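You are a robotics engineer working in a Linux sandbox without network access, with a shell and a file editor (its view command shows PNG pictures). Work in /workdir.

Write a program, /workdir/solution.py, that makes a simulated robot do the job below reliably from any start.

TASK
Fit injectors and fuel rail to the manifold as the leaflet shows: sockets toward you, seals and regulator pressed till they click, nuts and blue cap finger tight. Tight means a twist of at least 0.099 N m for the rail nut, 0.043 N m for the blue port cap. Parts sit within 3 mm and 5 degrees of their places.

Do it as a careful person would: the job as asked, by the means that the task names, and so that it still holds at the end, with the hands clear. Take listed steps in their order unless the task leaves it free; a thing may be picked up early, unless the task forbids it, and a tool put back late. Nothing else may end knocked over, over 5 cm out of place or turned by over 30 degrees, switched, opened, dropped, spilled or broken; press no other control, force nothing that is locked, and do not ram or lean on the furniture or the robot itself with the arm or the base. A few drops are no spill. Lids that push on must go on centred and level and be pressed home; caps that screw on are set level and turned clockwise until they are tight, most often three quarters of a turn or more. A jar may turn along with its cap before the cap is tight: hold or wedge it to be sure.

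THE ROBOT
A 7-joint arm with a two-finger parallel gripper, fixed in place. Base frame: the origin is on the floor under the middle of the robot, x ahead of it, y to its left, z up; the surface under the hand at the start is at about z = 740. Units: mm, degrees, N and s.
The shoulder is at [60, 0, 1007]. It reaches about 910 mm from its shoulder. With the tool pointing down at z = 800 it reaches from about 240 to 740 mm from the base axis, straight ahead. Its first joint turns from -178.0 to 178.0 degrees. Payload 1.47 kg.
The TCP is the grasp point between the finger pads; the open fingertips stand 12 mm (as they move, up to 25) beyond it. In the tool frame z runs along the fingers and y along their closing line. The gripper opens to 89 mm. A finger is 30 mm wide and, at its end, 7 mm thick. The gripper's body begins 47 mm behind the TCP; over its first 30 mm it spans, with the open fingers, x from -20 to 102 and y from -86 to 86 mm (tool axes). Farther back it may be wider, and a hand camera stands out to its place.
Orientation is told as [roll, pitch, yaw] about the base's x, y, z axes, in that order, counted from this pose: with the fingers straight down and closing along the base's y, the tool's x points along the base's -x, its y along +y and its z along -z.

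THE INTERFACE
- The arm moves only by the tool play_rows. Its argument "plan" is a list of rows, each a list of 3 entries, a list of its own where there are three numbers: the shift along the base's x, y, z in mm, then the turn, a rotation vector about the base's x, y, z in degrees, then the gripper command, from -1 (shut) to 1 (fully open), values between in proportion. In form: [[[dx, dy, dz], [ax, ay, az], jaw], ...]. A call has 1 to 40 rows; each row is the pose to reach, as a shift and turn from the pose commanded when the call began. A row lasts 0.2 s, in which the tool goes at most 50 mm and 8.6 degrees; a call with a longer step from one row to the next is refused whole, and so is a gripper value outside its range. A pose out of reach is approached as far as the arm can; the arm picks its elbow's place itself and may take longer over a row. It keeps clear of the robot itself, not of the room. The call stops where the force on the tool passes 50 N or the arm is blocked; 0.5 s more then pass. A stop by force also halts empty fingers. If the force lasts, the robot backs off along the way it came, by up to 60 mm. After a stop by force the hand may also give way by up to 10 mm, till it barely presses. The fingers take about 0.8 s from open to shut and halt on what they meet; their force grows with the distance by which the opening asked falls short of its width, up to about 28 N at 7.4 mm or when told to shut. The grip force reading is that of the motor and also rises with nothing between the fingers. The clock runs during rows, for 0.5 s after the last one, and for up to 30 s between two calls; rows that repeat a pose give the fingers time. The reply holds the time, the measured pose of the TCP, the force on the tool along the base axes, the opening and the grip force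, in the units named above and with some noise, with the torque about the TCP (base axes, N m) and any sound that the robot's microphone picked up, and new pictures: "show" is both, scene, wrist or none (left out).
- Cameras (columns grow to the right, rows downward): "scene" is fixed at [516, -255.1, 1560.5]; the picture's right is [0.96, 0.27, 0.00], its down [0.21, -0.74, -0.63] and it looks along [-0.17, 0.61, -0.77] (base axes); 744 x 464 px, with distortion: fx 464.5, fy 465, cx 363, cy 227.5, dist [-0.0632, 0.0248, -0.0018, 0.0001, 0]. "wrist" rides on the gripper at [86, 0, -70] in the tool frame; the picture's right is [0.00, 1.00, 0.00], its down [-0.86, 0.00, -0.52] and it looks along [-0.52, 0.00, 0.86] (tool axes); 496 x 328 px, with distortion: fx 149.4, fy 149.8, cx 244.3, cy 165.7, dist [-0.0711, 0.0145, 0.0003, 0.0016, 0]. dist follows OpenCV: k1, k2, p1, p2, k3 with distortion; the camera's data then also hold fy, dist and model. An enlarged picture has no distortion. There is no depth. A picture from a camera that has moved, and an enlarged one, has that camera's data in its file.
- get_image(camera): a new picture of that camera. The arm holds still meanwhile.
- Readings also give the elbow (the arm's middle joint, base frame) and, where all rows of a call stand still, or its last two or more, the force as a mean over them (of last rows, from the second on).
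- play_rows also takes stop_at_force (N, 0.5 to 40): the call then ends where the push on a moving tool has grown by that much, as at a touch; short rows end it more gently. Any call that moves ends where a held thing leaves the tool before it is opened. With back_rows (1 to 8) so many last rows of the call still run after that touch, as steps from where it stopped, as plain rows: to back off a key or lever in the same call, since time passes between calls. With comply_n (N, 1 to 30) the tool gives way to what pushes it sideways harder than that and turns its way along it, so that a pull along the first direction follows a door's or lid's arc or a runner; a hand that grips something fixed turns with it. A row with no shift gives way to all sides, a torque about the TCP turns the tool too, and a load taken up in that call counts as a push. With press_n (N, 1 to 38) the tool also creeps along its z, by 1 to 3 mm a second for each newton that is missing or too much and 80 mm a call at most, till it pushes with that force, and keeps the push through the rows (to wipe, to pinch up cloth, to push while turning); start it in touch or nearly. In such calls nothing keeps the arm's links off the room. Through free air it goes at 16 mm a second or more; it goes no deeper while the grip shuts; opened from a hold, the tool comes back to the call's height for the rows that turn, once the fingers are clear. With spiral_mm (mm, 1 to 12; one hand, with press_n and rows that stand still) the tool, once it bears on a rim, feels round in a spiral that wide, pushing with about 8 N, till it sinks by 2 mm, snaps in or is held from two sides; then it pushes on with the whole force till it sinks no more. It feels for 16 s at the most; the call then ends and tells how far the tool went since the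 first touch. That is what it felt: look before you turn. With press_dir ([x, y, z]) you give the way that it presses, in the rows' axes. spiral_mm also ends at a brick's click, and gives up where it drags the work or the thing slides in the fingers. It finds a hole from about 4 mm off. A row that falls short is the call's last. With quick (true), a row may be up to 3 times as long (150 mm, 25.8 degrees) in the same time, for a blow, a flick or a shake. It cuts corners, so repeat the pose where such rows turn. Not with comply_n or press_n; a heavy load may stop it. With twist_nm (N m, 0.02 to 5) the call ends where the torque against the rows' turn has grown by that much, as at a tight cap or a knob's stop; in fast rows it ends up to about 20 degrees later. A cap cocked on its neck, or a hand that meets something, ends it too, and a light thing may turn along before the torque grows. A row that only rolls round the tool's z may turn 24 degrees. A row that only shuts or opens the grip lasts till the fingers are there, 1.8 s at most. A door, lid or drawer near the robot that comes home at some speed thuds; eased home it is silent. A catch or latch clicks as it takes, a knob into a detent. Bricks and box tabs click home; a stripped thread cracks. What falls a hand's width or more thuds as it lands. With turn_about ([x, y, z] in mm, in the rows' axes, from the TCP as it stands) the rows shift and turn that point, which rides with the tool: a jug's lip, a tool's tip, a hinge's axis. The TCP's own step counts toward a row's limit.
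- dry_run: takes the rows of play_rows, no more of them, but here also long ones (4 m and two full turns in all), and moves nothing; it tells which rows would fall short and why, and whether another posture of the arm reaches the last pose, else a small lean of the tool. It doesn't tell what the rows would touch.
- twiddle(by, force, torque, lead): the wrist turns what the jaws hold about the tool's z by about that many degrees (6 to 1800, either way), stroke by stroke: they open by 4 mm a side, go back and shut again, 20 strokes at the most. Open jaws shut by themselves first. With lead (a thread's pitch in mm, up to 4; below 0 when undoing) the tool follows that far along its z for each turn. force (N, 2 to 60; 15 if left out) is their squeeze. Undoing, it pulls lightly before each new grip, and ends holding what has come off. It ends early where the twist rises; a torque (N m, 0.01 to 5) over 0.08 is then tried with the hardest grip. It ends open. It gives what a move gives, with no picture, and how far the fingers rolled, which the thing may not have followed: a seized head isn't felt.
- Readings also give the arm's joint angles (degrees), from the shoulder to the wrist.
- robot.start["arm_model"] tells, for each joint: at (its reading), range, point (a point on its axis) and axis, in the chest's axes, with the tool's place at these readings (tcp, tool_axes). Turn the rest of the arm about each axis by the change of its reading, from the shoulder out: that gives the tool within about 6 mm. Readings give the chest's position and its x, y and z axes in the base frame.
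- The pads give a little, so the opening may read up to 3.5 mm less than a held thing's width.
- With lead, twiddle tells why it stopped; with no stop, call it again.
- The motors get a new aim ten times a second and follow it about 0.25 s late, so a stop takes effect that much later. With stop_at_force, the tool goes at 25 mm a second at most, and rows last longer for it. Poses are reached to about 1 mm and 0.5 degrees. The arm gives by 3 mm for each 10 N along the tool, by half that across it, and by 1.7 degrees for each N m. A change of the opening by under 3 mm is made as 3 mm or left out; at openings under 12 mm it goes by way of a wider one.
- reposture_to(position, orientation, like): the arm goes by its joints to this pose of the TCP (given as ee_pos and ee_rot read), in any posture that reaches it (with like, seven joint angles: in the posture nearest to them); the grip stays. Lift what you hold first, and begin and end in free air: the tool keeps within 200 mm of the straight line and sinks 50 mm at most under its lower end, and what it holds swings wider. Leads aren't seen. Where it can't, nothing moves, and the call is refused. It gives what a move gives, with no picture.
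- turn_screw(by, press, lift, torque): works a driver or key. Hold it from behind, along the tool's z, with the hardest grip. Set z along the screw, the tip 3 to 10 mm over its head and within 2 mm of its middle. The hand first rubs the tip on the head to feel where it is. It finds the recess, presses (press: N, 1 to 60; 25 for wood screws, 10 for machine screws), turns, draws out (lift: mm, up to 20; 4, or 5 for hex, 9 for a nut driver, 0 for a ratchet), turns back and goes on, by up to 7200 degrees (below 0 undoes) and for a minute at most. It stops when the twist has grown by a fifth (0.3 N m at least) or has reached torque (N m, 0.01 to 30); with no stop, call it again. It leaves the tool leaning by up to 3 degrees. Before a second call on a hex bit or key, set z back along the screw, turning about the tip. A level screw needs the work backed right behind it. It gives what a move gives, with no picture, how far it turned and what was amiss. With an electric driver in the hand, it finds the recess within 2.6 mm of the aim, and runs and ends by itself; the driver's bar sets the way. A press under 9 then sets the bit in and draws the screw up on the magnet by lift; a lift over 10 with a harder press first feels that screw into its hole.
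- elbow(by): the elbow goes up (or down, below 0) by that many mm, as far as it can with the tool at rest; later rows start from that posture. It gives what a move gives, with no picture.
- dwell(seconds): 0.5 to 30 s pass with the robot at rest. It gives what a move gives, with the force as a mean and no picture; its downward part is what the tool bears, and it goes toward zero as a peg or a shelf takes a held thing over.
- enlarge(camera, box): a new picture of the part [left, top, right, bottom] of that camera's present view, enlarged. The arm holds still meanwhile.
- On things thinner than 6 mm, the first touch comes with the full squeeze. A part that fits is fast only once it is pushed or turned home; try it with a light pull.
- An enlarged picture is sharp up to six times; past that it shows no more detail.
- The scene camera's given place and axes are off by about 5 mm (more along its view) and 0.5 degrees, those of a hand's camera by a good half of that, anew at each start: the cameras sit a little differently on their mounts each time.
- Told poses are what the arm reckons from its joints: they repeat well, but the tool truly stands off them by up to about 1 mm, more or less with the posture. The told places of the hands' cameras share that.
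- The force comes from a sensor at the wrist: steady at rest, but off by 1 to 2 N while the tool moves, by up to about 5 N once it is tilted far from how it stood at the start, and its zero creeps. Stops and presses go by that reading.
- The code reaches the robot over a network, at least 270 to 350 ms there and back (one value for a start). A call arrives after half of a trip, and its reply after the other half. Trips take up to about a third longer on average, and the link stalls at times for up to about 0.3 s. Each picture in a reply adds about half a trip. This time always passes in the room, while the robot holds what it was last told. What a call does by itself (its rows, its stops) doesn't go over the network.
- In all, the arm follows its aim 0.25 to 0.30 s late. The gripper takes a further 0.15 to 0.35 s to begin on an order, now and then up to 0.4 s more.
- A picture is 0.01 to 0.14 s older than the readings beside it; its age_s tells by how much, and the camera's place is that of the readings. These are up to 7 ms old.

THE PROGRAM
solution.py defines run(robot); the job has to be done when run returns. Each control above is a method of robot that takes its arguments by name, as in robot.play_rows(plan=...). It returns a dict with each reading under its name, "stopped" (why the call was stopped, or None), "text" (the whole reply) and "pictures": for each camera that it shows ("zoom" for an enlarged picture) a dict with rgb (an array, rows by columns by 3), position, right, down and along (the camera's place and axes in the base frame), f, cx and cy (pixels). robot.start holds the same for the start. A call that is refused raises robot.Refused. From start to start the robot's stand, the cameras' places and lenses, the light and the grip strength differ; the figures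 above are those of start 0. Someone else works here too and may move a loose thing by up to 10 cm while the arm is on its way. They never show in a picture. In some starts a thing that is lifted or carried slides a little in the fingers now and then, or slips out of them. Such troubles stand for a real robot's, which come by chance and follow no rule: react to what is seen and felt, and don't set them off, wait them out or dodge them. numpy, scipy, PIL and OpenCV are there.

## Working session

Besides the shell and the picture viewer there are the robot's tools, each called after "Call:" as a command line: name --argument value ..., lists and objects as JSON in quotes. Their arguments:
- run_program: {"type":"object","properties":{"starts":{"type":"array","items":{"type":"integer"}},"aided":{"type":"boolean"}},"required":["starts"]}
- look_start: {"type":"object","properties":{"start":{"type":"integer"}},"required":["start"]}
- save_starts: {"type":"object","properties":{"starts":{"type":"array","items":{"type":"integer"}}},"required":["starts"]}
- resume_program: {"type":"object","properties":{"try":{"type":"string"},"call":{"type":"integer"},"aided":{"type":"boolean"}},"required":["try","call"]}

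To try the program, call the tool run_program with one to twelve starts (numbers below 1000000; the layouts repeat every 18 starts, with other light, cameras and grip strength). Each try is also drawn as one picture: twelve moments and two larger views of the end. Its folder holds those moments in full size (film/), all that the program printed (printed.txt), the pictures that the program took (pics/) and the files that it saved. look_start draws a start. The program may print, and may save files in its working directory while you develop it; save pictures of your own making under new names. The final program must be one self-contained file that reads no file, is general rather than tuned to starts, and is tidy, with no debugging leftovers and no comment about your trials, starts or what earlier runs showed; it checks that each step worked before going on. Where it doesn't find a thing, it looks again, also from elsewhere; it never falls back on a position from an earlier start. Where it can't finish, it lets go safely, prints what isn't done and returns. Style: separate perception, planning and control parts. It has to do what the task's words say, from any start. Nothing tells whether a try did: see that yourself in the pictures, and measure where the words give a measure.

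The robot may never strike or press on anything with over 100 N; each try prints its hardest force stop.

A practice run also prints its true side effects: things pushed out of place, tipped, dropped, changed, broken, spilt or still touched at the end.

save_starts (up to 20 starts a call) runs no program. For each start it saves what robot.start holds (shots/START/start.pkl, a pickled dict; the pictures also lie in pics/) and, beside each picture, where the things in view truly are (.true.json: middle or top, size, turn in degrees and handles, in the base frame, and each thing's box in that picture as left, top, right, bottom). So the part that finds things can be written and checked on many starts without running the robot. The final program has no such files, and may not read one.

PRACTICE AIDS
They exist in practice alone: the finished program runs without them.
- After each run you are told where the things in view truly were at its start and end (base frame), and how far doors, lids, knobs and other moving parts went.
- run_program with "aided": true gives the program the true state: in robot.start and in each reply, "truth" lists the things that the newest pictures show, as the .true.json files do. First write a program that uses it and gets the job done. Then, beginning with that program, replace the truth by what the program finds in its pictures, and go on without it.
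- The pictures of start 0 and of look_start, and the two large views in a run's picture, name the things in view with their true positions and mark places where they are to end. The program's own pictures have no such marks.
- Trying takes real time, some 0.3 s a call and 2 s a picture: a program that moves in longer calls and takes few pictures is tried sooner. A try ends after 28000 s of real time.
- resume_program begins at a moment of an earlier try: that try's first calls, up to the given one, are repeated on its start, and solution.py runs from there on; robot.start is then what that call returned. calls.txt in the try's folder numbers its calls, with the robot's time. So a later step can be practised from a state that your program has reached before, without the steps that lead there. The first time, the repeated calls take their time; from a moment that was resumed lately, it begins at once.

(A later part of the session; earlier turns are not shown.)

```bash
cd /workdir && cat src/00*.py src/10_geometry.py src/20_kit.py
```

```text
"""Fits seals, injectors, spacers, fuel rail, nuts, regulator and port cap to the manifold.

The file has five parts: geometry, the kit's drawings, perception, planning and control.
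Lengths are in mm, angles in degrees, forces in N and torques in N m.
"""
import itertools
import re
from collections import Counter
from dataclasses import dataclass, field, replace

import cv2
import numpy as np
from scipy.optimize import least_squares
from scipy.spatial.transform import Rotation


# ======================================================================================
# Geometry
# ======================================================================================

UP = np.array([0.0, 0.0, 1.0])


def turn(rotation_vector):
    return Rotation.from_rotvec(np.asarray(rotation_vector, float), degrees=True).as_matrix()


def turn_between(start, end):
    """The rotation vector that takes one orientation to another."""
    return Rotation.from_matrix(end @ start.T).as_rotvec(degrees=True)


def wrapped(angle, period=360.0):
    return (angle + period / 2) % period - period / 2


def unit(vectors):
    return vectors / (np.linalg.norm(vectors, axis=-1, keepdims=True) + 1e-12)


class Pose:
    """A place and an orientation. `a @ b` chains poses, `a @ points` carries points along."""

    def __init__(self, place=(0, 0, 0), axes=None):
        self.place = np.array(place, float)
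        self.axes = np.eye(3) if axes is None else np.array(axes, float)

    @staticmethod
    def of(x=0.0, y=0.0, z=0.0, rx=0.0, ry=0.0, rz=0.0):
        return Pose((x, y, z), turn((rx, ry, rz)))

    def __matmul__(self, other):
        if isinstance(other, Pose):
            return Pose(self @ other.place, self.axes @ other.axes)
        return np.asarray(other, float) @ self.axes.T + self.place

    def inverse(self):
        return Pose(-self.place @ self.axes, self.axes.T)

    def shifted(self, shift):
        return Pose(self.place + shift, self.axes)

    def raised(self, height):
        return self.shifted(height * UP)

    def at_height(self, height):
        return self.raised(height - self.place[2])

    @property
    def heading(self):
        return float(np.degrees(np.arctan2(self.axes[1, 0], self.axes[0, 0])))

    @property
    def lean(self):
        return float(np.degrees(np.arccos(np.clip(self.axes[2, 2], -1, 1))))


def circle(radius, height, count=48, centre=(0.0, 0.0)):
    """Points on a level circle, and the tangents there."""
    angles = np.arange(count) * 2 * np.pi / count
    cos, sin = np.cos(angles), np.sin(angles)
    points = np.stack([centre[0] + radius * cos, centre[1] + radius * sin, np.full(count, height)], 1)
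    return points, np.stack([-sin, cos, np.zeros(count)], 1)


def line(start, end, spacing=1.0):
    """Points on a straight line, and the tangents there."""
    start, end = np.array(start, float), np.array(end, float)
    count = max(1, int(round(np.linalg.norm(end - start) / spacing)))
    points = start + np.outer((np.arange(count) + 0.5) / count, end - start)
    return points, np.tile(unit(end - start), (count, 1))


def joined(curves):
    points, tangents = zip(*curves)
    return np.concatenate(points), np.concatenate(tangents)


class Lathe:
    """A solid of revolution about z, given by the (radius, height) corners of its section."""

    CELL = 0.1

    def __init__(self, *section, centre=(0.0, 0.0), plain=()):
        """`plain` lists the heights of corners that show as no edge."""
        self.section = np.array(section, float)
        self.centre = np.array([*centre, 0.0])
        self.plain = plain
        self.radius = self.section[:, 0].max()
        self.foot, self.top = self.section[:, 1].min(), self.section[:, 1].max()
        cells = np.round((self.section - [0, self.foot]) / self.CELL).astype(np.int32) + [0, 1]
        filled = np.zeros((cells[:, 1].max() + 2, cells[:, 0].max() + 2), np.uint8)
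        cv2.fillPoly(filled, [cells], 1)
        self.filled = cv2.erode(filled, np.ones((3, 3), np.uint8)).astype(bool)

    def contains(self, points):
        points = points - self.centre
        column = np.round(np.hypot(points[..., 0], points[..., 1]) / self.CELL).astype(int)
        row = np.round((points[..., 2] - self.foot) / self.CELL).astype(int) + 1
        rows, columns = self.filled.shape
        return self.filled[np.clip(row, 0, rows - 1), np.minimum(column, columns - 1)]

    def curves(self, eye):
        """The corners' circles and the flanks' outlines as they appear from `eye`."""
        eye = eye - self.centre
        curves = [circle(r, z, int(np.clip(6 * r, 24, 64)), self.centre)
                  for r, z in self.section if r > 0 and z not in self.plain]
        distance, bearing = np.hypot(eye[0], eye[1]), np.arctan2(eye[1], eye[0])
        for (r0, z0), (r1, z1) in zip(self.section, self.section[1:]):
            if z1 - z0 < 1.5 or r0 == 0:
                continue
            reach = r0 - (r1 - r0) / (z1 - z0) * (z0 - eye[2])
            if abs(reach) < 0.95 * distance:
                for angle in bearing + np.array([-1, 1]) * np.arccos(reach / distance):
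                    out = np.array([np.cos(angle), np.sin(angle), 0.0])
                    curves.append(line(self.centre + r0 * out + z0 * UP, self.centre + r1 * out + z1 * UP))
        return curves


class Prism:
    """A convex polygon drawn out along z; `pose` sets it in its part."""

    def __init__(self, corners, foot, top, pose=None):
        self.corners, self.foot, self.top = np.array(corners, float), foot, top
        self.pose = pose or Pose()
        sides = unit(np.roll(self.corners, -1, 0) - self.corners)
        self.normals = np.stack([sides[:, 1], -sides[:, 0]], 1)
        self.offsets = (self.normals * self.corners).sum(1)

    @staticmethod
    def box(x, y, z, pose=None):
        return Prism([(x[0], y[0]), (x[1], y[0]), (x[1], y[1]), (x[0], y[1])], *z, pose)

    @staticmethod
    def hexagon(across_flats, foot, top, pose=None):
        angles = np.radians(30 + 60 * np.arange(6))
        return Prism(np.stack([np.cos(angles), np.sin(angles)], 1) * across_flats / np.sqrt(3), foot, top, pose)

    def contains(self, points):
        points = self.pose.inverse() @ points
        inside = (points[..., :2] @ self.normals.T < self.offsets - 0.1).all(-1)
        return inside & (points[..., 2] > self.foot + 0.1) & (points[..., 2] < self.top - 0.1)

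    def rim(self, height):
        return [line((*a, height), (*b, height)) for a, b in zip(self.corners, np.roll(self.corners, -1, 0))]

    def curves(self, eye):
        curves = self.rim(self.foot) + self.rim(self.top) + [line((*a, self.foot), (*a, self.top)) for a in self.corners]
        return [(self.pose @ points, tangents @ self.pose.axes.T) for points, tangents in curves]


class Shape:
    """A part's solids with further edges on them; `screens` hide edges and show none of their own."""

    SIGHT_STEPS = np.concatenate([np.arange(0.4, 6, 0.4), np.arange(6, 70, 1.5)])

    def __init__(self, *solids, edges=(), screens=()):
        self.solids, self.edges, self.screens = list(solids), list(edges), list(screens)

    def outline(self, eye, blocked=None):
        """The edge points that can be seen from `eye`, and the tangents there."""
        points, tangents = joined(self.edges + [c for solid in self.solids for c in solid.curves(eye)])
        sight = points[:, None] + self.SIGHT_STEPS[:, None] * unit(eye - points)[:, None]
        hidden = np.zeros(len(points), bool) if blocked is None else blocked(sight).any(1)
        for solid in self.solids + self.screens:
            hidden |= solid.contains(sight).any(1)
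        return points[~hidden], tangents[~hidden]


class Posed:
    """A shape set at a pose in another frame, and squeezed along that frame's y to a share of its width."""

    def __init__(self, shape, pose, share=1.0):
        self.shape, self.pose, self.scale = shape, pose, np.array([1.0, share, 1.0])

    def outline(self, eye, blocked=None):
        hides = None if blocked is None else lambda sight: blocked(self.pose @ sight * self.scale)
        points, tangents = self.shape.outline(self.pose.inverse() @ (eye / self.scale), hides)
        return self.pose @ points * self.scale, tangents @ self.pose.axes.T * self.scale


@dataclass
class Block:
    """A box that something takes up. With a radius it is grown sideways, so that a point becomes a post."""
    x: tuple
    y: tuple
    z: tuple
    radius: float = 0.0
    pose: Pose = field(default_factory=Pose)

    @staticmethod
    def post(radius, foot, top, x=0.0, y=0.0):
        return Block((x, x), (y, y), (foot, top), radius)

    def carried(self, pose):
        return replace(self, pose=pose @ self.pose)

    def distance(self, points):
        """How far the points are outside the block; below zero for those inside."""
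        def combined(a, b):
            return np.hypot(np.maximum(a, 0), np.maximum(b, 0)) + np.minimum(np.maximum(a, b), 0)

        spans = np.array([self.x, self.y, self.z], float)
        beyond = np.abs(self.pose.inverse() @ points - spans.mean(1)) - np.ptp(spans, axis=1) / 2
        return combined(combined(beyond[..., 0], beyond[..., 1]) - self.radius, beyond[..., 2])

    def skin(self, spacing=6.0):
        """Points all over the block's surface."""
        spans = np.array([self.x, self.y, self.z], float) + np.outer([1, 1, 0], [-self.radius, self.radius])
        steps = [np.linspace(low, high, int(np.ceil((high - low) / spacing)) + 1) for low, high in spans]
        points = np.stack(np.meshgrid(*steps), -1).reshape(-1, 3)
        return self.pose @ points[(points[..., None] == spans).any((1, 2))]


def screen_of(blocks, margin=0.0):
    """A function that tells which points lie deeper than the margin in one of the blocks."""
    def blocked(points):
        middle = points.reshape(-1, 3).mean(0)
        reach = np.linalg.norm(points - middle, axis=-1).max()
        inside = np.zeros(points.shape[:-1], bool)
        for block in blocks:
            if block.distance(middle) < reach:
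                inside |= block.distance(points) < -margin
        return inside
    return blocked


# ======================================================================================
# Drawings of the kit and the hand
#
# The manifold's frame has its origin on the board, under the middle of the row of seats,
# with x along that row and y away from the robot. A part's origin is the middle of its foot.
# ======================================================================================

TABLE_HEIGHT = 740.0
BOARD_THICKNESS = 14.0
SEAT_XS, SEAT_TOP = (-126, -42, 42, 126), 61.6
STUD_XS, STUD_Y, STUD_TOP = (-84, 84), 26.0, 153.0
PORT_X, SOCKET_X, RAIL_HOME = -136.0, 136.0, 109.0

BOARD = Block((-290, 290), (-118, 127), (-BOARD_THICKNESS, 0))
MANIFOLD = Block((-150, 150), (-32, 98), (0, SEAT_TOP))
PLENUM = Block((-164, 162), (30, 98), (0, 70))
TABLE = Block((-900, 900), (-900, 900), (-200, -BOARD_THICKNESS))
LEAFLET = [Block((-120, 430), (0.45 * top - 25, 250), (0, top), pose=Pose.of(-260, 170, -14, rz=15.7))
           for top in range(40, 321, 40)]
HOLDERS = [Block((-278, -250), (-64, 116), (0, 18)), Block((240, 284), (53, 97), (0, 13))]
STUD_POSTS = [Block.post(radius, 0, top, x, STUD_Y) for x in STUD_XS for radius, top in ((11, 106), (4, STUD_TOP))]
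FIXTURES = [TABLE, BOARD, MANIFOLD, PLENUM, *STUD_POSTS, *LEAFLET]


def threaded_pin(length, top=0.0, centre=(0.0, 0.0)):
    section = (0, -length), (4, -length), (4, -2.6), (2.6, 0), (0, 0)
    return Lathe(*np.add(section, (0, top)), centre=centre, plain=(top - length,))


def port_solids(top=0.0, x=0.0):
    return [threaded_pin(10, top, (x, 0)), Prism.hexagon(12.3, top - 14, top - 10, Pose((x, 0, 0)))]


def socket_solid(top=0.0, x=0.0):
    section = (0, -10), (12.75, -10), (12.75, -0.5), (12.3, 0), (7.5, 0), (6.1, -1.3), (6.1, -8), (0, -8)
    return Lathe(*np.add(section, (0, top)), centre=(x, 0), plain=(top - 8,))


def ear_solid(x):
    arc = circle(11, 0, 10, (0, STUD_Y))[0][:6, :2]
    return Prism(np.array([(-13.2, 9), (13.2, 9), *arc]) + (x, 0), 27, 32)


def rail_shape():
    lengthwise = Pose(axes=[[0, 0, 1], [1, 0, 0], [0, 1, 0]])
    section = [(-10, 14), (10, 14), (10, 29.7), (8.2, 31.5), (-8.2, 31.5), (-10, 29.7)]
    return Shape(Prism(section, -154, 154, lengthwise), *map(ear_solid, STUD_XS), *port_solids(46, PORT_X),
                 socket_solid(41.3, SOCKET_X), edges=EAR_HOLES)


EAR_HOLES = [circle(4.5, 32, 32, (x, STUD_Y)) for x in STUD_XS]
RAIL_EARS = Shape(edges=EAR_HOLES + [edge for x in STUD_XS for edge in ear_solid(x).rim(32)[1:]])

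# Landmarks that show where parts go; the origin of each is the middle of its top.
SEAT = Shape(edges=[circle(radius, 0, 64) for radius in (14.65, 12.15)])
STUD = Shape(threaded_pin(11))
PORT = Shape(*port_solids())
SOCKET = Shape(socket_solid())
SEAT_ROW = Shape(edges=[circle(radius, SEAT_TOP, 32, (x, 0)) for x in SEAT_XS for radius in (14.65, 12.15)])


@dataclass
class Repose:
    """A way for a part to rest on a level surface."""
    pose: Pose                  # of the part, from the point on the surface under the middle of its face
    height: float               # of its face
    turns: range = range(1)     # the headings at which it looks different


def lying(radius, middle, roll=0.0, lean=90.0, period=360):
    """On its side, with the point of its axis that is `middle` above its foot at the height `radius`."""
    return Repose(Pose.of(z=radius, ry=lean) @ Pose.of(z=-middle, rz=roll), 1.5 * radius, range(0, period, 10))


def upside_down(height, turns=range(1)):
    return Repose(Pose.of(z=height, rx=180), height, turns)


@dataclass(eq=False)
class Part:
    name: str
    shape: Shape
    bulk: list                  # blocks that it takes up
    tint: str                   # the colour of its face
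    face: Block                 # what it shows from above, at the block's top
    tumbled: list               # how it may rest other than upright
    width: float                # between the fingers
    grip_height: float          # of the fingertips above its foot
    hole: float = 0.0           # the radius of the hole in its face
    grip_turns: tuple = ()      # the tool's headings against its own at which it can be gripped; any, if none
    keyed: bool = False         # whether it has to face one way in its place
    soft: bool = False
    grain: float = 1.0          # how finely to look for its face

    @property
    def top(self):
        return max(block.z[1] for block in self.bulk)

    @property
    def face_height(self):
        return self.face.z[1]

    @property
    def reposes(self):
        turns = range(0, 360 if self.keyed else 60 if self.grip_turns else 1, 10)
        return [Repose(Pose(), self.face_height, turns), *self.tumbled]


SEAL = Part(
    "seal", Shape(Lathe((7.1, 0), (10, 0), (11, 1), (11, 11), (10.1, 12), (8.6, 12), (7.1, 10.5), plain=(0,))),
    [Block.post(11, 0, 12)], "black", Block.post(11, 0, 12), [lying(11, 6, period=180)],
    width=22, grip_height=5.3, hole=7, soft=True)
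INJECTOR = Part(
    "injector",
    Shape(Lathe((0, 16), (10, 16), (10, 29.5), (10.5, 29.501), (10.5, 46.8), (8, 50), (6, 50.001), (6, 60.5),
                (7.2, 61.5), (7.2, 63), (6, 64), (6, 68), (0, 68)),
          Prism.box((-7.5, 7.5), (0, 22), (-4.1, 4.1), Pose.of(0, -21.2, 45.4, rx=-28))),
    [Block.post(6.5, 0, 68), Block.post(10.5, 16, 50), Block((-7.5, 7.5), (-23.5, 0), (35, 50))],
    "yellow", Block.post(10.5, 0, 45), [lying(10.5, 39, roll) for roll in (8, 172)],
    width=21, grip_height=35.5, grip_turns=(90, -90), keyed=True)
SPACER = Part(
    "spacer", Shape(Lathe((4.4, 0), (9, 0), (9, 29.4), (8.5, 30), (5.6, 30), (4.4, 28.7))),
    [Block.post(9, 0, 30)], "cream", Block.post(9, 0, 30), [lying(9, 15, period=180)],
    width=18, grip_height=14, hole=5)
RAIL = Part(
    "rail", rail_shape(),
    [Block((-154, 154), (-10, 10), (14, 32)), Block((-180, -154), (-6, 6), (17, 29)),
     Block.post(4, 32, 46, PORT_X), Block.post(13, 32, 41, SOCKET_X),
     *[Block.post(10, 0, 14, x) for x in SEAT_XS], *[Block((x - 12, x + 12), (10, 37), (27, 32)) for x in STUD_XS]],
    "red", Block((-154, 154), (-10, 10), (0, 31.5)), [],
    width=20, grip_height=11.3, grip_turns=(0, 180), keyed=True, grain=2.5)
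NUT_BODY = Prism.hexagon(12.95, 0.8, 10)
NUT = Part(
    "nut", Shape(Lathe((0, 0), (7.87, 0), (7.87, 0.8), (0, 0.8), plain=(0,)), screens=[NUT_BODY],
                 edges=[circle(4.1, 11, 40), *Prism.hexagon(11.4, 10, 11).rim(11), *NUT_BODY.rim(10), *NUT_BODY.rim(1.7)]),
    [Block.post(7.7, 0, 11)], "steel", Block.post(6.2, 0, 11), [lying(7.2, 5.5, lean=98), upside_down(11)],
    width=13, grip_height=3.5, hole=4.2, grip_turns=(30, 90, 150, -30, -90, -150))
REGULATOR = Part(
    "regulator", Shape(Lathe((0, 10), (17, 10), (17, 19.5), (18.9, 20), (18.9, 22.1), (17, 22.7), (17, 34), (13, 38),
                             (2.5, 38.001), (2.5, 48), (0, 48))),
    [Block.post(6, 0, 10), Block.post(18, 10, 38), Block.post(2.5, 38, 48)],
    "gold", Block.post(18, 0, 32), [lying(18, 23)], width=35, grip_height=22)
CAP = Part(
    "blue cap", Shape(Lathe((0, 0), (7.8, 0), (7.8, 15), (0, 15))),
    [Block.post(8, 0, 15)], "blue", Block.post(8, 0, 13), [lying(7.8, 7.5), upside_down(15)], width=16, grip_height=5.2)


@dataclass
class Snap:
    """A push fit: the fingertips, this far open, press on the part at this height above its foot."""
    opening: float
    height: float


@dataclass
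class Thread:
    pitch: float
    torque: float


@dataclass(eq=False)
class Slot:
    name: str
    part: Part
    home: tuple                 # where the part's foot ends, in the manifold's frame
    landmark: Shape
    marks: list                 # where the landmarks are, in the manifold's frame
    entry: float                # how far above home the foot is when the part starts to go on
    rest: float = 0.0           # how far above home it comes to rest before it is pressed or screwed
    fastening: Snap | Thread | None = None


# The leaflet's steps, in its order.
SLOTS = [
    *[Slot(f"seal {n}", SEAL, (x, 0, 58), SEAT, [(x, 0, SEAT_TOP)], 4, 1, Snap(0, 12))
      for n, x in enumerate(SEAT_XS, 1)],
    *[Slot(f"injector {n}", INJECTOR, (x, 0, 54), SEAL.shape, [(x, 0, 58)], 16) for n, x in enumerate(SEAT_XS, 1)],
    *[Slot(f"spacer {n}", SPACER, (x, STUD_Y, 106), STUD, [(x, STUD_Y, STUD_TOP)], 47)
      for n, x in enumerate(STUD_XS, 1)],
    Slot("rail", RAIL, (0, 0, RAIL_HOME), STUD, [(x, STUD_Y, STUD_TOP) for x in STUD_XS], 17),
    *[Slot(f"nut {n}", NUT, (x, STUD_Y, 141), STUD, [(x, STUD_Y, STUD_TOP)], 12, 7.5, Thread(1.25, 0.15))
      for n, x in enumerate(STUD_XS, 1)],
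    Slot("regulator", REGULATOR, (SOCKET_X, 0, 142), SOCKET, [(SOCKET_X, 0, RAIL_HOME + 41.3)], 9, 1, Snap(11, 38)),
    Slot("blue cap", CAP, (PORT_X, 0, 145.5), PORT, [(PORT_X, 0, RAIL_HOME + 46)], 10, 3, Thread(1.0, 0.065)),
]

# Where the hand camera is told to sit in the tool's frame, and the tool's axes when it points down.
CAMERA_PLACE = np.array([86.0, 0.0, -70.0])
TOOL_DOWN = np.diag([-1.0, 1.0, -1.0])
FULL_OPENING = 89.0
SHOULDER = np.array([60.0, 0.0, 1007.0])
WRIST_BEHIND, WRIST_ASIDE = 247.0, 76.0
HAND = [Block((-22, 22), (-58, 58), (-110, -47)), Block((22, 70), (-15, 15), (-100, -65)),
        Block((70, 102), (-15, 15), (-87, -53))]
MOST_STRETCH, MOST_WRIST_ANGLE = 628.0, 150.0


def fingertip_reach(opening):
    """How far the fingertips stand beyond the TCP."""
    return float(np.interp(opening, [0, 13, 22, 35, 45, 60, 89], [24, 24.8, 25.2, 24.3, 23.2, 20.9, 11.7]))


def finger_blocks(opening):
    """What the fingers take up, in the tool's frame."""
    tip, half = fingertip_reach(opening), opening / 2
    finger = [((-11, 11), 8, (tip - 14, tip)), ((-13, 13), 14, (tip - 40, tip - 14)), ((-14, 14), 41, (-47, tip - 40))]
    return [Block(x, y, z) for x, thickness, z in finger for y in ((half, half + thickness), (-half - thickness, -half))]cat: 'src/00*.py': No such file or directory
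```

```bash
cd /workdir && cat src/30_view.py src/35_find.py
```

```text
# ======================================================================================
# Perception
# ======================================================================================

class View:
    """A picture with its camera. `mount` corrects the camera's told pose, and `grey` is how it shows grey things."""

    DIRECTIONS = 16

    def __init__(self, picture, mount=None, grey=1.0):
        self.picture, self.rgb, self.grey = picture, picture["rgb"], grey
        axes = np.array([picture["right"], picture["down"], picture["along"]], float).T
        self.told = Pose(picture["position"], Rotation.from_matrix(axes).as_matrix())
        self.camera = self.told @ (mount or Pose())
        self.focal = np.array([picture["f"], picture.get("fy", picture["f"])], float)
        self.centre = np.array([picture["cx"], picture["cy"]], float)
        self.distortion = picture.get("dist")
        self._slopes = self._edge_maps = None

    def reduced(self, factor):
        """The same view with its pixels merged, `factor` by `factor`."""
        if factor < 2:
            return self
        height, width = np.array(self.rgb.shape[:2]) // factor
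        rgb = cv2.resize(self.rgb[:height * factor, :width * factor], (width, height), interpolation=cv2.INTER_AREA)
        (f, fy), (cx, cy) = self.focal / factor, (self.centre + 0.5) / factor - 0.5
        return View(dict(self.picture, rgb=rgb, f=f, fy=fy, cx=cx, cy=cy), self.told.inverse() @ self.camera, self.grey)

    def project(self, points):
        local = (np.asarray(points, float) - self.camera.place) @ self.camera.axes
        flat = local[..., :2] / np.maximum(local[..., 2:], 1e-3)
        if self.distortion is not None:
            k1, k2, p1, p2, k3 = self.distortion
            x, y = flat[..., 0], flat[..., 1]
            r2 = np.minimum(x * x + y * y, 5.0)
            scale = 1 + r2 * (k1 + r2 * (k2 + r2 * k3))
            flat = np.stack([x * scale + 2 * p1 * x * y + p2 * (r2 + 2 * x * x),
                             y * scale + p1 * (r2 + 2 * y * y) + 2 * p2 * x * y], -1)
        return flat * self.focal + self.centre

    def shows(self, pixels, margin=2):
        height, width = self.rgb.shape[:2]
        return ((pixels >= margin) & (pixels < np.array([width, height]) - 1 - margin)).all(-1)

    def pixels_per_mm(self, point):
        return self.focal[0] / max((self.camera.inverse() @ point)[2], 1.0)

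    @staticmethod
    def sample(image, pixels):
        flat = pixels.reshape(-1, pixels.shape[-2], 2).astype(np.float32)
        values = cv2.remap(image, flat[..., 0], flat[..., 1], cv2.INTER_LINEAR)
        return values.reshape(*pixels.shape[:-1], -1)

    def colours(self, points):
        """The colours at these points; black outside the picture."""
        return self.sample(self.rgb, self.project(points)).astype(float) / self.grey

    @property
    def slopes(self):
        """The picture's gradients along its columns and rows, in units of its grain."""
        if self._slopes is None:
            smooth = cv2.GaussianBlur(np.sqrt(self.rgb.astype(np.float32) + 6), (0, 0), 0.9)
            slopes = [cv2.Sobel(smooth, cv2.CV_32F, *order, ksize=1) for order in ((1, 0), (0, 1))]
            grain = np.percentile(np.linalg.norm(slopes[0], axis=2), 40) + 0.02
            self._slopes = [slope / np.float32(grain) for slope in slopes]
        return self._slopes

    def edge_strength(self, pixels, normals):
        """How much more the colour changes across an edge with these normals than along it."""
        du, dv = (self.sample(slope, pixels) for slope in self.slopes)
        across = np.linalg.norm(du * normals[..., :1] + dv * normals[..., 1:], axis=-1)
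        along = np.linalg.norm(dv * normals[..., :1] - du * normals[..., 1:], axis=-1)
        return across, along

    @property
    def edge_maps(self):
        """For each of some directions, a map from 0 to 1 of the edges with that normal."""
        if self._edge_maps is None:
            du, dv = self.slopes
            uu, uv, vv = (du * du).sum(2), (du * dv).sum(2), (dv * dv).sum(2)
            maps = []
            for angle in np.arange(self.DIRECTIONS) * np.pi / self.DIRECTIONS:
                cos, sin = np.float32(np.cos(angle)), np.float32(np.sin(angle))
                across = np.maximum(uu * cos * cos + 2 * uv * cos * sin + vv * sin * sin, 0)
                excess = np.maximum(np.sqrt(across) - np.sqrt(np.maximum(uu + vv - across, 0)) - 0.5, 0)
                edges = excess / (excess + 4)
                edges[[0, -1]] = edges[:, [0, -1]] = 0
                maps.append(edges)
            self._edge_maps = np.array(maps)
        return self._edge_maps


@dataclass
class Sighting:
    """A shape's fitted pose, with the share of its edges that were found there."""
    pose: Pose
    view: View
    support: float = 0.0
    evidence: float = 0.0   # grows with the edges that were found and shrinks with those that were not


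def projected_outline(view, shape, pose, blocked=None):
    """The shape's edge points that the view shows: in the shape's frame, as pixels, and their normals."""
    hides = None if blocked is None else lambda sight: blocked(pose @ sight)
    points, tangents = shape.outline(pose.inverse() @ view.camera.place, hides)
    pixels = view.project(pose @ points)
    along = unit(view.project(pose @ (points + 0.05 * tangents)) - pixels)
    return points, pixels, np.stack([along[:, 1], -along[:, 0]], 1)


def slide_outline(view, shape, pose, shifts, blocked=None):
    """How well the shape's outline lies on the picture's edges at each of these shifts."""
    points, pixels, normals = projected_outline(view, shape, pose, blocked)
    shown = np.flatnonzero(view.shows(pixels))
    if len(shown) < 10:
        return np.zeros(len(shifts))
    shown = shown[::max(1, len(shown) // 250)]
    points, normals = pose @ points[shown], normals[shown]
    direction = np.round(np.arctan2(normals[:, 1], normals[:, 0]) / np.pi * View.DIRECTIONS)
    direction = direction.astype(int) % View.DIRECTIONS
    maps, scores = view.edge_maps, []
    for batch in np.array_split(shifts, len(shifts) // 2000 + 1):
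        pixels = np.round(view.project(points + batch[:, None])).astype(int)
        columns = np.clip(pixels[..., 0], 0, maps.shape[2] - 1)
        rows = np.clip(pixels[..., 1], 0, maps.shape[1] - 1)
        scores.append(maps[direction, rows, columns].mean(1))
    return np.concatenate(scores)


def search(view, shape, guesses, reach, blocked=None):
    """The best pose among the guesses, each slid by up to `reach` along its own axes."""
    best, best_score = guesses[0], -1.0
    for guess in guesses:
        step = 1.2 / view.pixels_per_mm(guess.place)
        steps = [np.linspace(-r, r, 2 * int(np.ceil(r / step)) + 1) for r in reach]
        shifts = np.stack(np.meshgrid(*steps), -1).reshape(-1, 3) @ guess.axes.T
        scores = slide_outline(view, shape, guess, shifts, blocked)
        if scores.max() > best_score:
            best, best_score = guess.shifted(shifts[scores.argmax()]), scores.max()
    return best


def nearest_edges(view, pixels, normals, reach):
    """Along each normal: the offset of the strongest edge within reach, and whether it is a clear one."""
    offsets = np.arange(-reach, reach + 0.01, 0.25)
    across, along = view.edge_strength(pixels + offsets[:, None, None] * normals, normals)
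    peak, index = across.argmax(0), np.arange(len(pixels))
    strength = across[peak, index]
    clear = (peak > 0) & (peak < len(offsets) - 1) & (strength > 2.5) & (strength > 1.6 * along[peak, index])
    weights = np.maximum(across - 0.7 * strength, 0) * (np.abs(offsets[:, None] - offsets[peak]) < 1.6)
    return (weights * offsets[:, None]).sum(0) / (weights.sum(0) + 1e-9), clear


def refine(views, shape, pose, freedom, blocked=None):
    """Fits the pose to the edges in the views. `freedom` tells how far each of x, y, z, rx, ry, rz may go."""
    freedom = np.array(freedom, float)
    free, start, values = freedom > 0, pose, np.zeros(6)

    def posed(free_values):
        values[free] = free_values
        return start @ Pose.of(*values)

    for reach in (3.0, 2.5, 2.0, 2.0):
        matches, shown, close = [], 0, 0
        for view in views:
            points, pixels, normals = projected_outline(view, shape, pose, blocked)
            inside = view.shows(pixels, 4)
            if inside.sum() < 25:
                return Sighting(pose, views[0])
            points, pixels, normals = points[inside], pixels[inside], normals[inside]
            offsets, clear = nearest_edges(view, pixels, normals, reach)
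            matches.append((view, points[clear], (pixels + offsets[:, None] * normals)[clear], normals[clear]))
            shown += len(points)
            close += np.sum(clear & (np.abs(offsets) < 1.0))

        def misfit(free_values):
            moved = posed(free_values)
            gaps = [((v.project(moved @ p) - edges) * n).sum(1) for v, p, edges, n in matches]
            return np.concatenate(gaps + [0.5 * free_values / freedom[free]])

        pose = posed(least_squares(misfit, values[free], loss="cauchy", f_scale=0.5, max_nfev=12).x)
    return Sighting(pose, views[0], close / shown, close - 0.4 * (shown - close))


def locate(view, shape, guesses, reach, freedom=(3, 3, 0, 0, 0, 0), blocked=None):
    return refine([view], shape, search(view, shape, guesses, reach, blocked), freedom, blocked)


# Colours as (log red/green, log green/blue), how far each of the two may stray,
# and the least and most brightness against the picture's median.
TINTS = {
    "wood": ((0.24, 0.36), (0.10, 0.13), (0.3, 9)),
    "grey": ((0.0, 0.03), (0.09, 0.12), (0.3, 9)),
    "steel": ((0.01, 0.04), (0.07, 0.08), (0.6, 9)),
    "cream": ((0.045, 0.12), (0.06, 0.06), (1.0, 9)),
    "black": ((0.06, 0.08), (0.13, 0.14), (0.05, 0.68)),
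    "yellow": ((0.17, 1.25), (0.09, 0.28), (0.5, 9)),
    "gold": ((0.215, 0.85), (0.09, 0.17), (0.4, 9)),
    "red": ((1.03, -0.02), (0.3, 0.15), (0.3, 9)),
    "blue": ((-0.24, -0.47), (0.12, 0.13), (0.6, 9)),
}
LEAST_CONTRAST = 0.16
LEAST_SUPPORT = 0.33
SURE_EVIDENCE = 32.0


def tint_match(view, points, name):
    """From 0 to 1: how well the picture's colours at the points match the tint, whatever the light."""
    middle, spread, (darkest, brightest) = TINTS[name]
    colours = view.colours(points).astype(np.float32)
    logs = np.log(colours + 8)
    stray = (logs[..., :2] - logs[..., 1:] - np.float32(middle)) / np.float32(spread)
    brightness = colours.max(-1) / np.median(view.rgb.max(-1))
    return np.exp(-0.5 * (stray ** 2).sum(-1)) * ((brightness > darkest) & (brightness < brightest))


def level_grid(xs, ys, height):
    return np.stack(np.meshgrid(xs, ys, [height]), -1)[:, :, 0]


def covers(block, points, margin=0.0):
    """Which of the points lie straight over or under a level block."""
    tall = replace(block, z=(-1e4, 1e4))
    return tall.distance(points) < margin


def contrast_kernel(inside, outside):
    return (inside / inside.sum() - outside / outside.sum()).astype(np.float32)


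def find_kit(view):
    """The manifold's rough pose, as a grey block on a wooden board, and how well that fits."""
    cell, board_top = 6.0, TABLE_HEIGHT + BOARD_THICKNESS
    axis, window = np.arange(-960, 960, cell), np.arange(-60, 61) * cell
    maps = [(tint_match(view, level_grid(axis, axis, board_top + height), name) > 0.25).astype(np.float32)
            for name, height in (("wood", 0), ("grey", 45))]
    best, best_score = None, -1.0
    for heading in range(0, 360, 2):
        points = Pose.of(rz=-heading) @ level_grid(window, window, 0)
        board, manifold = covers(BOARD, points), covers(MANIFOLD, points)
        bare, around = board & ~manifold, covers(BOARD, points, 30) & ~board
        kernels = contrast_kernel(bare, around), contrast_kernel(manifold, bare)
        scores = sum(cv2.filter2D(m, -1, k) for m, k in zip(maps, kernels)) / 2
        row, column = np.unravel_index(scores.argmax(), scores.shape)
        if scores[row, column] > best_score:
            best, best_score = Pose.of(axis[column], axis[row], board_top, rz=heading), scores[row, column]
    return best, best_score


def find_seat_row(view, rough):
    guesses = [rough @ Pose.of(z=z, rz=rz) for z in (0, -8, 8) for rz in np.arange(-4, 4.1, 1.0)]
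    return locate(view, SEAT_ROW, guesses, (35, 35, 0), (3, 3, 5, 0, 0, 2))


def grey_of(view, manifold):
    """The colour in which the view shows the manifold's grey, at a brightness of 1."""
    colours = view.colours(manifold @ level_grid(range(-140, 141, 5), range(50, 80, 5), PLENUM.z[1])).reshape(-1, 3) + 1
    return np.median(colours / colours[:, 1:2], axis=0)


def fit_mount(sightings):
    """From sightings of one landmark in several tool poses: the camera's true mount and the landmark's place."""
    first = sightings[0].pose.place
    pixels = [sighting.view.project(sighting.pose.place) for sighting in sightings]

    def misfit(values):
        place, gaps = first + values[6:], []
        for sighting, pixel in zip(sightings, pixels):
            view = sighting.view
            view.camera = view.told @ Pose.of(*values[:6])
            gaps.append((view.project(place) - pixel) / view.pixels_per_mm(place) / 0.15)
        return np.concatenate(gaps + [values[:6] / [2, 2, 2, 0.3, 0.3, 0.3]])

    values = least_squares(misfit, np.zeros(9), loss="soft_l1", f_scale=2).x
    return Pose.of(*values[:6]), first + values[6:]


def calibrate_mount(views, seat):
    """From views of one seat: the camera's true mount, the seat's place, and how many views bear these out."""
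    mount, clear = Pose(), []
    for reach, heights in ((18, (0, -5, 5)), (2, (0,)), (1, (0,))):
        guesses = [seat.raised(height) for height in heights]
        sightings = [locate(view, SEAT, guesses, (reach, reach, 0), (3, 3, 5, 0, 0, 0)) for view in views]
        clear = [sighting for sighting in sightings if sighting.support > 0.55]
        if len(clear) < 4:
            break
        mount, place = fit_mount(clear)
        seat = Pose(place, seat.axes)
        for view in views:
            view.camera = view.told @ mount
    return mount, seat.place, len(clear)


def face_kernel(part, heading):
    """Weights on a level grid that reward the part's tint on its face and nowhere round it."""
    size = int((part.face.x[1] + part.face.radius + 10) / part.grain)
    points = Pose.of(rz=-heading) @ level_grid(*[np.arange(-size, size + 1) * part.grain] * 2, 0)
    face = covers(part.face, points) & (np.linalg.norm(points[..., :2], axis=-1) >= part.hole)
    return contrast_kernel(face, covers(part.face, points, 9) & ~covers(part.face, points, 3))


def tinted_spots(view, part, middle, reach):
    """Poses within reach of the middle at which the part's face seems to show, and how much it stands out there."""
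    axis = np.arange(-reach, reach, part.grain)
    match = tint_match(view, middle @ level_grid(axis, axis, part.face_height), part.tint)
    headings = range(0, 180, 2) if part is RAIL else [0]
    kernels = [face_kernel(part, heading) for heading in headings]
    scores = np.array([cv2.filter2D(match, -1, kernel, borderType=cv2.BORDER_CONSTANT) for kernel in kernels])
    best = scores.max(0)
    peaks = (best > LEAST_CONTRAST) & (best == cv2.dilate(best, np.ones(kernels[0].shape, np.uint8)))
    return [(middle @ Pose.of(axis[column], axis[row], part.face_height, rz=headings[scores[:, row, column].argmax()]),
             float(best[row, column])) for row, column in np.argwhere(peaks)]


def ground_under(view, face, height, manifold):
    """The pose on the board, or on the table beside it, under a face of this height that shows where `face` does."""
    sight = face.place - view.camera.place
    for ground in (manifold.place[2], manifold.place[2] - BOARD_THICKNESS):
        spot = face.shifted(sight * (ground + height - face.place[2]) / sight[2]).raised(-height)
        if covers(BOARD, manifold.inverse() @ spot.place):
            break
    return spot


def in_plain_view(view, shape, pose, blocked):
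    """Whether the picture holds nearly all of the shape, with little in front of it."""
    whole = projected_outline(view, shape, pose)[1]
    return view.shows(projected_outline(view, shape, pose, blocked)[1]).sum() > 0.7 * len(whole)


def identify(view, part, face, manifold, blocked):
    """Fits the part whose face shows near `face`, in whichever way of resting suits the view best."""
    coarse = view.reduced(int(view.pixels_per_mm(face.place) / 1.2))
    best = Sighting(face, view)
    for repose in part.reposes:
        shape, spot = Posed(part.shape, repose.pose), ground_under(view, face, repose.height, manifold)
        if not in_plain_view(view, shape, spot, blocked):
            continue
        turns = [half + angle for half in (0, 180) for angle in (-1.5, 0, 1.5)] if part is RAIL else repose.turns
        guesses = [spot @ Pose.of(rz=angle) for angle in turns]
        freedom, reach = (3, 3, 0, 0, 0, 10 * (len(turns) > 1)), 6 * part.grain
        sighting = locate(coarse, shape, guesses, (reach, reach, 0), freedom, blocked)
        if coarse is not view:
            sighting = locate(view, shape, [sighting.pose], (1, 1, 0), freedom, blocked)
        if sighting.evidence > best.evidence:
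            best = replace(sighting, pose=sighting.pose @ repose.pose)
    return best


def find_loose(view, middle, part, manifold, blocked):
    """Sightings of the parts of this kind round the middle; the evidence for each counts its tint in."""
    sightings = []
    for face, contrast in tinted_spots(view, part, middle, 230):
        sighting = identify(view, part, face, manifold, blocked)
        if sighting.support > LEAST_SUPPORT:
            sightings.append(replace(sighting, evidence=sighting.evidence * contrast))
    return sightings


def locate_load(view, tool, part, held, opening):
    """Fits a part, last known at the pose `held` in the tool's frame, to the view of it between the fingers.

    One view tells little of the distance, so a slide across the fingers is believed only where it fits far better.
    """
    pads = Pose((fingertip_reach(opening) - 5) * UP)
    fingers = screen_of([block.carried(tool) for block in finger_blocks(opening + 1)])
    tilt = 4 * (part.top > 20)
    guesses = [tool @ pads @ Pose.of(ry=angle) for angle in range(-2 * tilt, 2 * tilt + 1, 2)]
    if part is RAIL:
        shape = Posed(RAIL_EARS, pads.inverse() @ held)
        best = locate(view, shape, guesses, (5, 1, 0), (2, 0.5, 0, 0, tilt, 0), fingers)
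    else:
        shares = {1.0, min(opening / part.width, 1.0)} if part.soft else {1.0}
        shapes = [Posed(part.shape, pads.inverse() @ held, share) for share in shares]
        fits = [(locate(view, shape, guesses, (0, 1, 6), (0, 0.5, 2, 0, tilt, 0), fingers), shape) for shape in shapes]
        best, shape = max(fits, key=lambda fit: fit[0].support)
        across = refine([view], shape, best.pose, (2, 0.5, 2, 0, tilt, 0), fingers)
        if across.support > best.support + 0.12:
            best = across
    return replace(best, pose=tool.inverse() @ best.pose @ shape.pose)
```

```bash
cd /workdir && cat src/40_plan.py src/50_arm.py
```

```text
# ======================================================================================
# Planning
# ======================================================================================

class Mishap(Exception):
    """A step cannot be planned, or went otherwise than planned."""


def tool_axes(heading, pitch=0.0, roll=0.0):
    """The tool pointing down with its camera's side at this heading; a pitch swings the fingers that way."""
    return turn((0, 0, heading - 180)) @ TOOL_DOWN @ turn((roll, pitch, 0))


def azimuth(place):
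    return float(np.degrees(np.arctan2(place[1] - SHOULDER[1], place[0] - SHOULDER[0])))


def wrist_angle(tool):
    return wrapped(azimuth(tool.place) - tool.heading)


def stretch(tool):
    """How far the wrist has to be from the shoulder."""
    along = tool.axes[:, 2]
    out = tool.place - WRIST_BEHIND * along - SHOULDER
    return float(np.hypot(out @ along, np.linalg.norm(np.cross(out, along)) - WRIST_ASIDE))


def in_reach(tool):
    return stretch(tool) < MOST_STRETCH and abs(wrist_angle(tool)) < MOST_WRIST_ANGLE


def leaned_into_reach(tool):
    """The pose with the fingers swung away from the robot as far as the arm needs it."""
    axis = turn((0, 0, azimuth(tool.place))) @ (0, -1, 0)
    for angle in range(0, 46, 3):
        leaned = Pose(tool.place, turn(angle * axis) @ tool.axes)
        if stretch(leaned) < MOST_STRETCH:
            return leaned
    raise Mishap("a place is out of reach")


def sweep(start, end, step, turn_step=8.0):
    """Poses along the straight way, after the start; the wrist turns the way that keeps it off its stops."""
    spin = wrist_angle(start) - wrist_angle(end) + wrapped(azimuth(end.place) - azimuth(start.place))
    shift, tilt = end.place - start.place, turn_between(turn(spin * UP) @ start.axes, end.axes)
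    count = int(np.ceil(max(np.linalg.norm(shift) / step, np.linalg.norm(tilt + spin * UP) / turn_step, 1)))
    return [Pose(start.place + share * shift, turn(share * tilt) @ turn(share * spin * UP) @ start.axes)
            for share in np.arange(1, count + 1) / count]


def upper_hull(heights):
    """The indices at which a string drawn taut over the heights rests on them."""
    hull = []
    for index, height in enumerate(heights):
        while len(hull) > 1 and ((heights[hull[-1]] - heights[hull[-2]]) * (index - hull[-2])
                                 <= (height - heights[hull[-2]]) * (hull[-1] - hull[-2]) + 1e-6):
            hull.pop()
        hull.append(index)
    return hull


@dataclass(eq=False)
class Thing:
    """One of the parts, in the base frame or, while it is held, in the tool's."""
    part: Part
    pose: Pose

    @property
    def blocks(self):
        return [block.carried(self.pose) for block in self.part.bulk]

    @property
    def skin(self):
        return np.concatenate([block.skin() for block in self.blocks])

    @property
    def middle(self):
        return self.pose @ (self.part.top / 2 * UP)

    @property
    def upright(self):
        return self.pose.lean < 20

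    @property
    def face(self):
        """A level pose at the middle of what it shows from above."""
        repose = min(self.part.reposes, key=lambda repose: abs(repose.pose.lean - self.pose.lean))
        return Pose.of(*(self.pose @ repose.pose.inverse().place + repose.height * UP), rz=self.pose.heading)


def hand_points(opening, load=None):
    points = [block.skin(7.0) for block in HAND + finger_blocks(opening)]
    return np.concatenate(points + ([load.skin] if load else []))


def grip_pose(thing, heading, pitch):
    """The tool's pose with the fingertips on either side of the thing."""
    axes, part = tool_axes(heading, pitch), thing.part
    height = max(part.grip_height, 4.0 * (pitch > 0) + 11 * np.sin(np.radians(pitch)))
    return Pose(thing.pose @ (height * UP) - fingertip_reach(part.width) * axes[:, 2], axes)


def approach_opening(part):
    return part.width + 12.0


class Bench:
    """What is known to stand on the bench, and how to get the hand about between it."""

    MARGIN = 14.0
    FREE_HEIGHT = 80.0      # above the board, clear of any loose part wherever it may have been put

    def __init__(self, manifold):
        self.manifold = manifold
        self.loose, self.fitted, self.refuted = [], {}, []

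    @property
    def wanted(self):
        """How many of each part are still to be fitted."""
        return Counter(slot.part for slot in SLOTS if slot not in self.fitted)

    def take_stock(self, candidates):
        """Takes the best of the candidates (thing, evidence) for the loose parts. True if none is in doubt."""
        def credit(candidate):
            thing, evidence = candidate
            doubts = sum(other.part is thing.part and np.linalg.norm(other.middle - thing.middle) < 12
                         for other in self.refuted)
            return evidence * 0.2 ** doubts

        self.loose, wanted, sure = [], self.wanted, 0
        for candidate in sorted(candidates, key=credit, reverse=True):
            thing = candidate[0]
            if wanted[thing.part] and not screen_of(self.blocks(fixtures=()), -3.0)(thing.middle[None]).any():
                self.loose.append(thing)
                wanted[thing.part] -= 1
                sure += credit(candidate) > SURE_EVIDENCE
        return sure == sum(self.wanted.values())

    def refute(self, thing):
        self.loose.remove(thing)
        self.refuted.append(thing)

    def choose(self, part):
        """The loose part to take next: an upright one if there is any, and the nearest."""
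        things = [thing for thing in self.loose if thing.part is part]
        if not things:
            raise Mishap(f"no {part.name} is found")
        return min(things, key=lambda thing: (not thing.upright, np.linalg.norm(thing.pose.place[:2])))

    def blocks(self, fixtures=(*FIXTURES, *HOLDERS), things=None, without=None):
        things = [*self.loose, *self.fitted.values()] if things is None else things
        return ([block.carried(self.manifold) for block in fixtures]
                + [block for thing in things if thing is not without for block in thing.blocks])

    def screen(self, without=None):
        return screen_of(self.blocks(FIXTURES, without=without), margin=1.5)

    def crowding(self, points, without=None):
        """The least gap between the points and the things about, and a measure of how hemmed in they are."""
        gaps = np.array([block.distance(points).min() for block in self.blocks(without=without)])
        return gaps.min(), np.exp(-gaps / 6).sum()

    def rise_needed(self, points):
        """How far the points have to go up to be in free air; below zero if they are there already."""
        rise = self.manifold.place[2] + self.FREE_HEIGHT - points[:, 2].min()
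        for block in self.blocks():
            below = block.skin(1e3)[:, 2].max() + self.MARGIN - points[:, 2]
            if below.max() > rise:
                rise = np.max(below[covers(block, points, self.MARGIN)], initial=rise)
        return rise

    def lifted(self, tool, points):
        return tool.raised(max(self.rise_needed(tool @ points), 0))

    def route(self, start, goal, points):
        """Straight up into free air, across no higher than need be, and straight down to the goal."""
        way = [self.lifted(pose, points) for pose in [start, *sweep(start, goal, 20.0, 10.0)]]
        return [way[index] for index in upper_hull([pose.place[2] for pose in way])] + [goal]

    def stations(self, place, axes, points, height=30.0):
        """Two poses to look from: with the camera over the place, and with the fingertips over it."""
        over = Pose(place + height * UP - fingertip_reach(0) * axes[:, 2], axes)
        aside = over.shifted(-CAMERA_PLACE[0] * unit(axes[:, 0] * (1, 1, 0)))
        return [self.lifted(leaned_into_reach(self.lifted(tool, points)), points) for tool in (aside, over)]

    def least_crowded(self, options, what):
        """Of the options (key, tool poses, points, thing to leave out, cost), the key with the most room."""
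        best, least = None, np.inf
        for key, tool, points, without, cost in options:
            if in_reach(tool) and in_reach(self.lifted(tool, points)):
                gap, crowding = self.crowding(tool @ points, without)
                cost += crowding + 0.5 * (wrist_angle(tool) / 120) ** 2
                if gap > 0.5 and cost < least:
                    best, least = key, cost
        if best is None:
            raise Mishap(f"the hand has no room to {what}")
        return best

    def plan_grip(self, thing, upright):
        """The heading and pitch at which to grip the thing; `upright` rules out any pitch."""
        part = thing.part
        points = hand_points(approach_opening(part))
        headings = thing.pose.heading + np.array(part.grip_turns or range(0, 360, 15))
        options = [((heading, pitch), grip_pose(thing, heading, pitch), points, thing, pitch / 10)
                   for pitch in ([0] if upright else range(0, 31, 4)) for heading in headings]
        return self.least_crowded(options, f"grip the {part.name}")

    def plan_setting(self, target, load):
        """The target, turned as suits the hand if the part may face any way."""
        if load.part.keyed:
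            return target
        points = hand_points(approach_opening(load.part))
        turned = [target @ Pose.of(rz=angle) for angle in range(0, 360, 15)]
        options = [(pose, pose @ load.pose.inverse(), points, None, 0.0) for pose in turned]
        return self.least_crowded(options, f"set the {load.part.name} down")

    def plan_upright(self, place, opening, without=None):
        """The tool pointing down with its fingertips at the place, turned as it has the most room."""
        points = hand_points(opening)
        tools = [Pose(place + fingertip_reach(opening) * UP, tool_axes(self.manifold.heading + angle))
                 for angle in range(0, 360, 15)]
        return self.least_crowded([(tool, tool, points, without, 0.0) for tool in tools], "get there")


# ======================================================================================
# Control
# ======================================================================================

class Arm:
    """Moves the tool to poses in the base frame, keeping track of the pose it was last told."""

    GIVE_ALONG, GIVE_ACROSS = 0.6, 0.35     # mm of command for each newton
    JOLT = 14.0                             # a rise of the force in one step of a push that ends the step

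    def __init__(self, robot):
        self.robot, self.reading = robot, robot.start
        self.offset = np.zeros(3)
        self.aim = self.told
        self.asked_opening = FULL_OPENING
        self.sounds = ""        # all that was heard since this was last cleared

    @property
    def told(self):
        axes = Rotation.from_euler("xyz", self.reading["ee_rot"], degrees=True).as_matrix()
        return Pose(self.reading["ee_pos"], axes @ TOOL_DOWN)

    @property
    def pose(self):
        """The tool's pose as the hand camera's data have it."""
        return self.told.shifted(self.offset)

    @property
    def goal(self):
        return self.aim.shifted(self.offset)

    @property
    def opening(self):
        return self.reading["grip_width"]

    @property
    def force(self):
        return np.array(self.reading.get("mean force", self.reading["ft_force"]))

    def _call(self, control, **arguments):
        self.reading = control(**arguments)
        self.sounds += " ".join(re.findall(r"^heard:.*", self.reading["text"], re.MULTILINE))

    def _path(self, goals, step):
        ends = [self.aim] + [goal.shifted(-self.offset) for goal in goals]
        return [pose for start, end in zip(ends, ends[1:]) for pose in sweep(start, end, step)]

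    def _play(self, poses, **options):
        """Plays the poses as rows, in as many calls as it takes. False where a call was stopped."""
        jaw = 2 * self.asked_opening / FULL_OPENING - 1
        while poses:
            rows = [[(pose.place - self.aim.place).tolist(), turn_between(self.aim.axes, pose.axes).tolist(), jaw]
                    for pose in poses[:40]]
            rows = list(itertools.takewhile(lambda row: np.linalg.norm(row[1]) < 155, rows))
            self._call(self.robot.play_rows, plan=rows, **options)
            if self.reading["stopped"]:
                self.aim = self.told
                return False
            self.aim, poses = poses[len(rows) - 1], poses[len(rows):]
        return True

    def move(self, *goals, step=36.0):
        """Goes through free air to each goal in turn, and comes to rest at the last."""
        for _ in range(2):
            poses = self._path([goal for goal in goals for _ in range(2)], step)
            if not self._play(poses):
                raise Mishap(f"a move was stopped: {self.reading['stopped']}")
            lag, twist = self.told.place - self.aim.place, turn_between(self.aim.axes, self.told.axes)
            if np.linalg.norm(lag) < 2.0 and np.linalg.norm(twist) < 0.8:
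                self.aim = Pose(self.aim.place + 0.25 * lag, turn(0.25 * twist) @ self.aim.axes)
                return
            self.aim, goals = self.told, goals[-1:]
        if np.linalg.norm(lag) > 4.0:
            raise Mishap("the arm does not get to its goal")

    def swing_to(self, goal):
        """Goes to the goal by the joints, into a posture with the elbow up."""
        angles = Rotation.from_matrix(goal.axes @ TOOL_DOWN).as_euler("xyz", degrees=True)
        joints = [azimuth(goal.place), 0, 0, 100, 0, 80, wrist_angle(goal)]
        try:
            self._call(self.robot.reposture_to, position=goal.place.tolist(), orientation=angles.tolist(), like=joints)
        except self.robot.Refused:
            height = max(self.goal.place[2], goal.place[2])
            self.move(self.goal.at_height(height), goal.at_height(height))
        self.aim = self.told
        self.move(goal)

    def touch(self, goal, force=5.0, step=1.5):
        """Goes straight toward the goal till something is felt. True if it was."""
        poses = self._path([goal], step)
        return not self._play(poses + poses[-1:], stop_at_force=force)

    def push(self, most):
        """Pushes down harder and harder, giving way sideways, then eases off. True if what it bore on gave way."""
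        start, zero, snaps = self.told.place[2], self.force, self.sounds.count("snap")
        for _ in range(24):
            force = self.force - zero
            gave_way = self.sounds.count("snap") > snaps or start - self.told.place[2] > 2.5 + force[2] / 20
            if gave_way or force[2] > most:
                break
            shift = self.GIVE_ACROSS * force
            shift[2] = -np.clip(self.GIVE_ALONG * (most + 1 - force[2]), 1.0, 3.5)
            self._play([self.aim.shifted(shift)] * 3, stop_at_force=self.JOLT)
        self._play(sweep(self.aim, Pose(self.told.place, self.aim.axes), 8.0))
        return gave_way

    def feel_down(self, bottom, force):
        """Goes down, but not past the bottom, till the force takes it no farther. True if it came to bear."""
        for _ in range(5):
            bottom = self.goal.at_height(bottom.place[2])
            if not self.touch(bottom, step=2.0):
                return False
            if not self.push(force):
                break
        return True

    def twiddle(self, angle, thread):
        """Turns what is between the jaws along its thread. Gives the angle turned and whether it went tight."""
        self._call(self.robot.twiddle, by=angle, force=15, torque=thread.torque, lead=np.sign(angle) * thread.pitch)
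        self.aim, self.asked_opening = self.told, self.opening
        rolled = re.search(r"fingers rolled: (-?[\d.]+)", self.reading["text"])
        return float(rolled.group(1)) if rolled else 0.0, "rose to the torque" in self.reading["text"]

    def set_opening(self, opening):
        if abs(opening - self.asked_opening) > 0.5:
            self.asked_opening = float(np.clip(opening, 0, FULL_OPENING))
            if not self._play([self.aim]):
                self._play([self.aim] * 4)


class Eyes:
    """Takes the pictures."""

    MOST_ZOOM = 6.0

    def __init__(self, arm):
        self.arm, self.robot = arm, arm.robot
        self.lens = arm.robot.start["pictures"]["wrist"]
        self.camera_in_tool = Pose(CAMERA_PLACE, arm.told.axes.T @ View(self.lens).told.axes)
        self.mount, self.grey = Pose(), 1.0

    def whole(self, camera):
        picture = self.robot.get_image(camera=camera)["pictures"][camera]
        return View(picture, self.mount if camera == "wrist" else None)

    def close_up(self, points, margin=0.0):
        """The hand camera's view, enlarged as far as it still shows the points with a margin round them."""
        wide = View(self.lens)
        wide.camera = self.arm.pose @ self.camera_in_tool @ self.mount
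        around = np.atleast_2d(points)[:, None] + margin * np.concatenate([np.eye(3), -np.eye(3)])
        size = np.array(wide.rgb.shape[1::-1], float)
        pixels = np.clip(wide.project(around.reshape(-1, 3)), 0, size)
        half = size / 2 * np.clip((np.ptp(pixels, axis=0) / size).max(), 1 / self.MOST_ZOOM, 0.95)
        middle = np.clip((pixels.min(0) + pixels.max(0)) / 2, half, size - half)
        box = np.concatenate([middle - half, middle + half]).tolist()
        view = View(self.robot.enlarge(camera="wrist", box=box)["pictures"]["zoom"], self.mount, self.grey)
        self.arm.offset = view.told.place - self.arm.told @ CAMERA_PLACE
        return view
```

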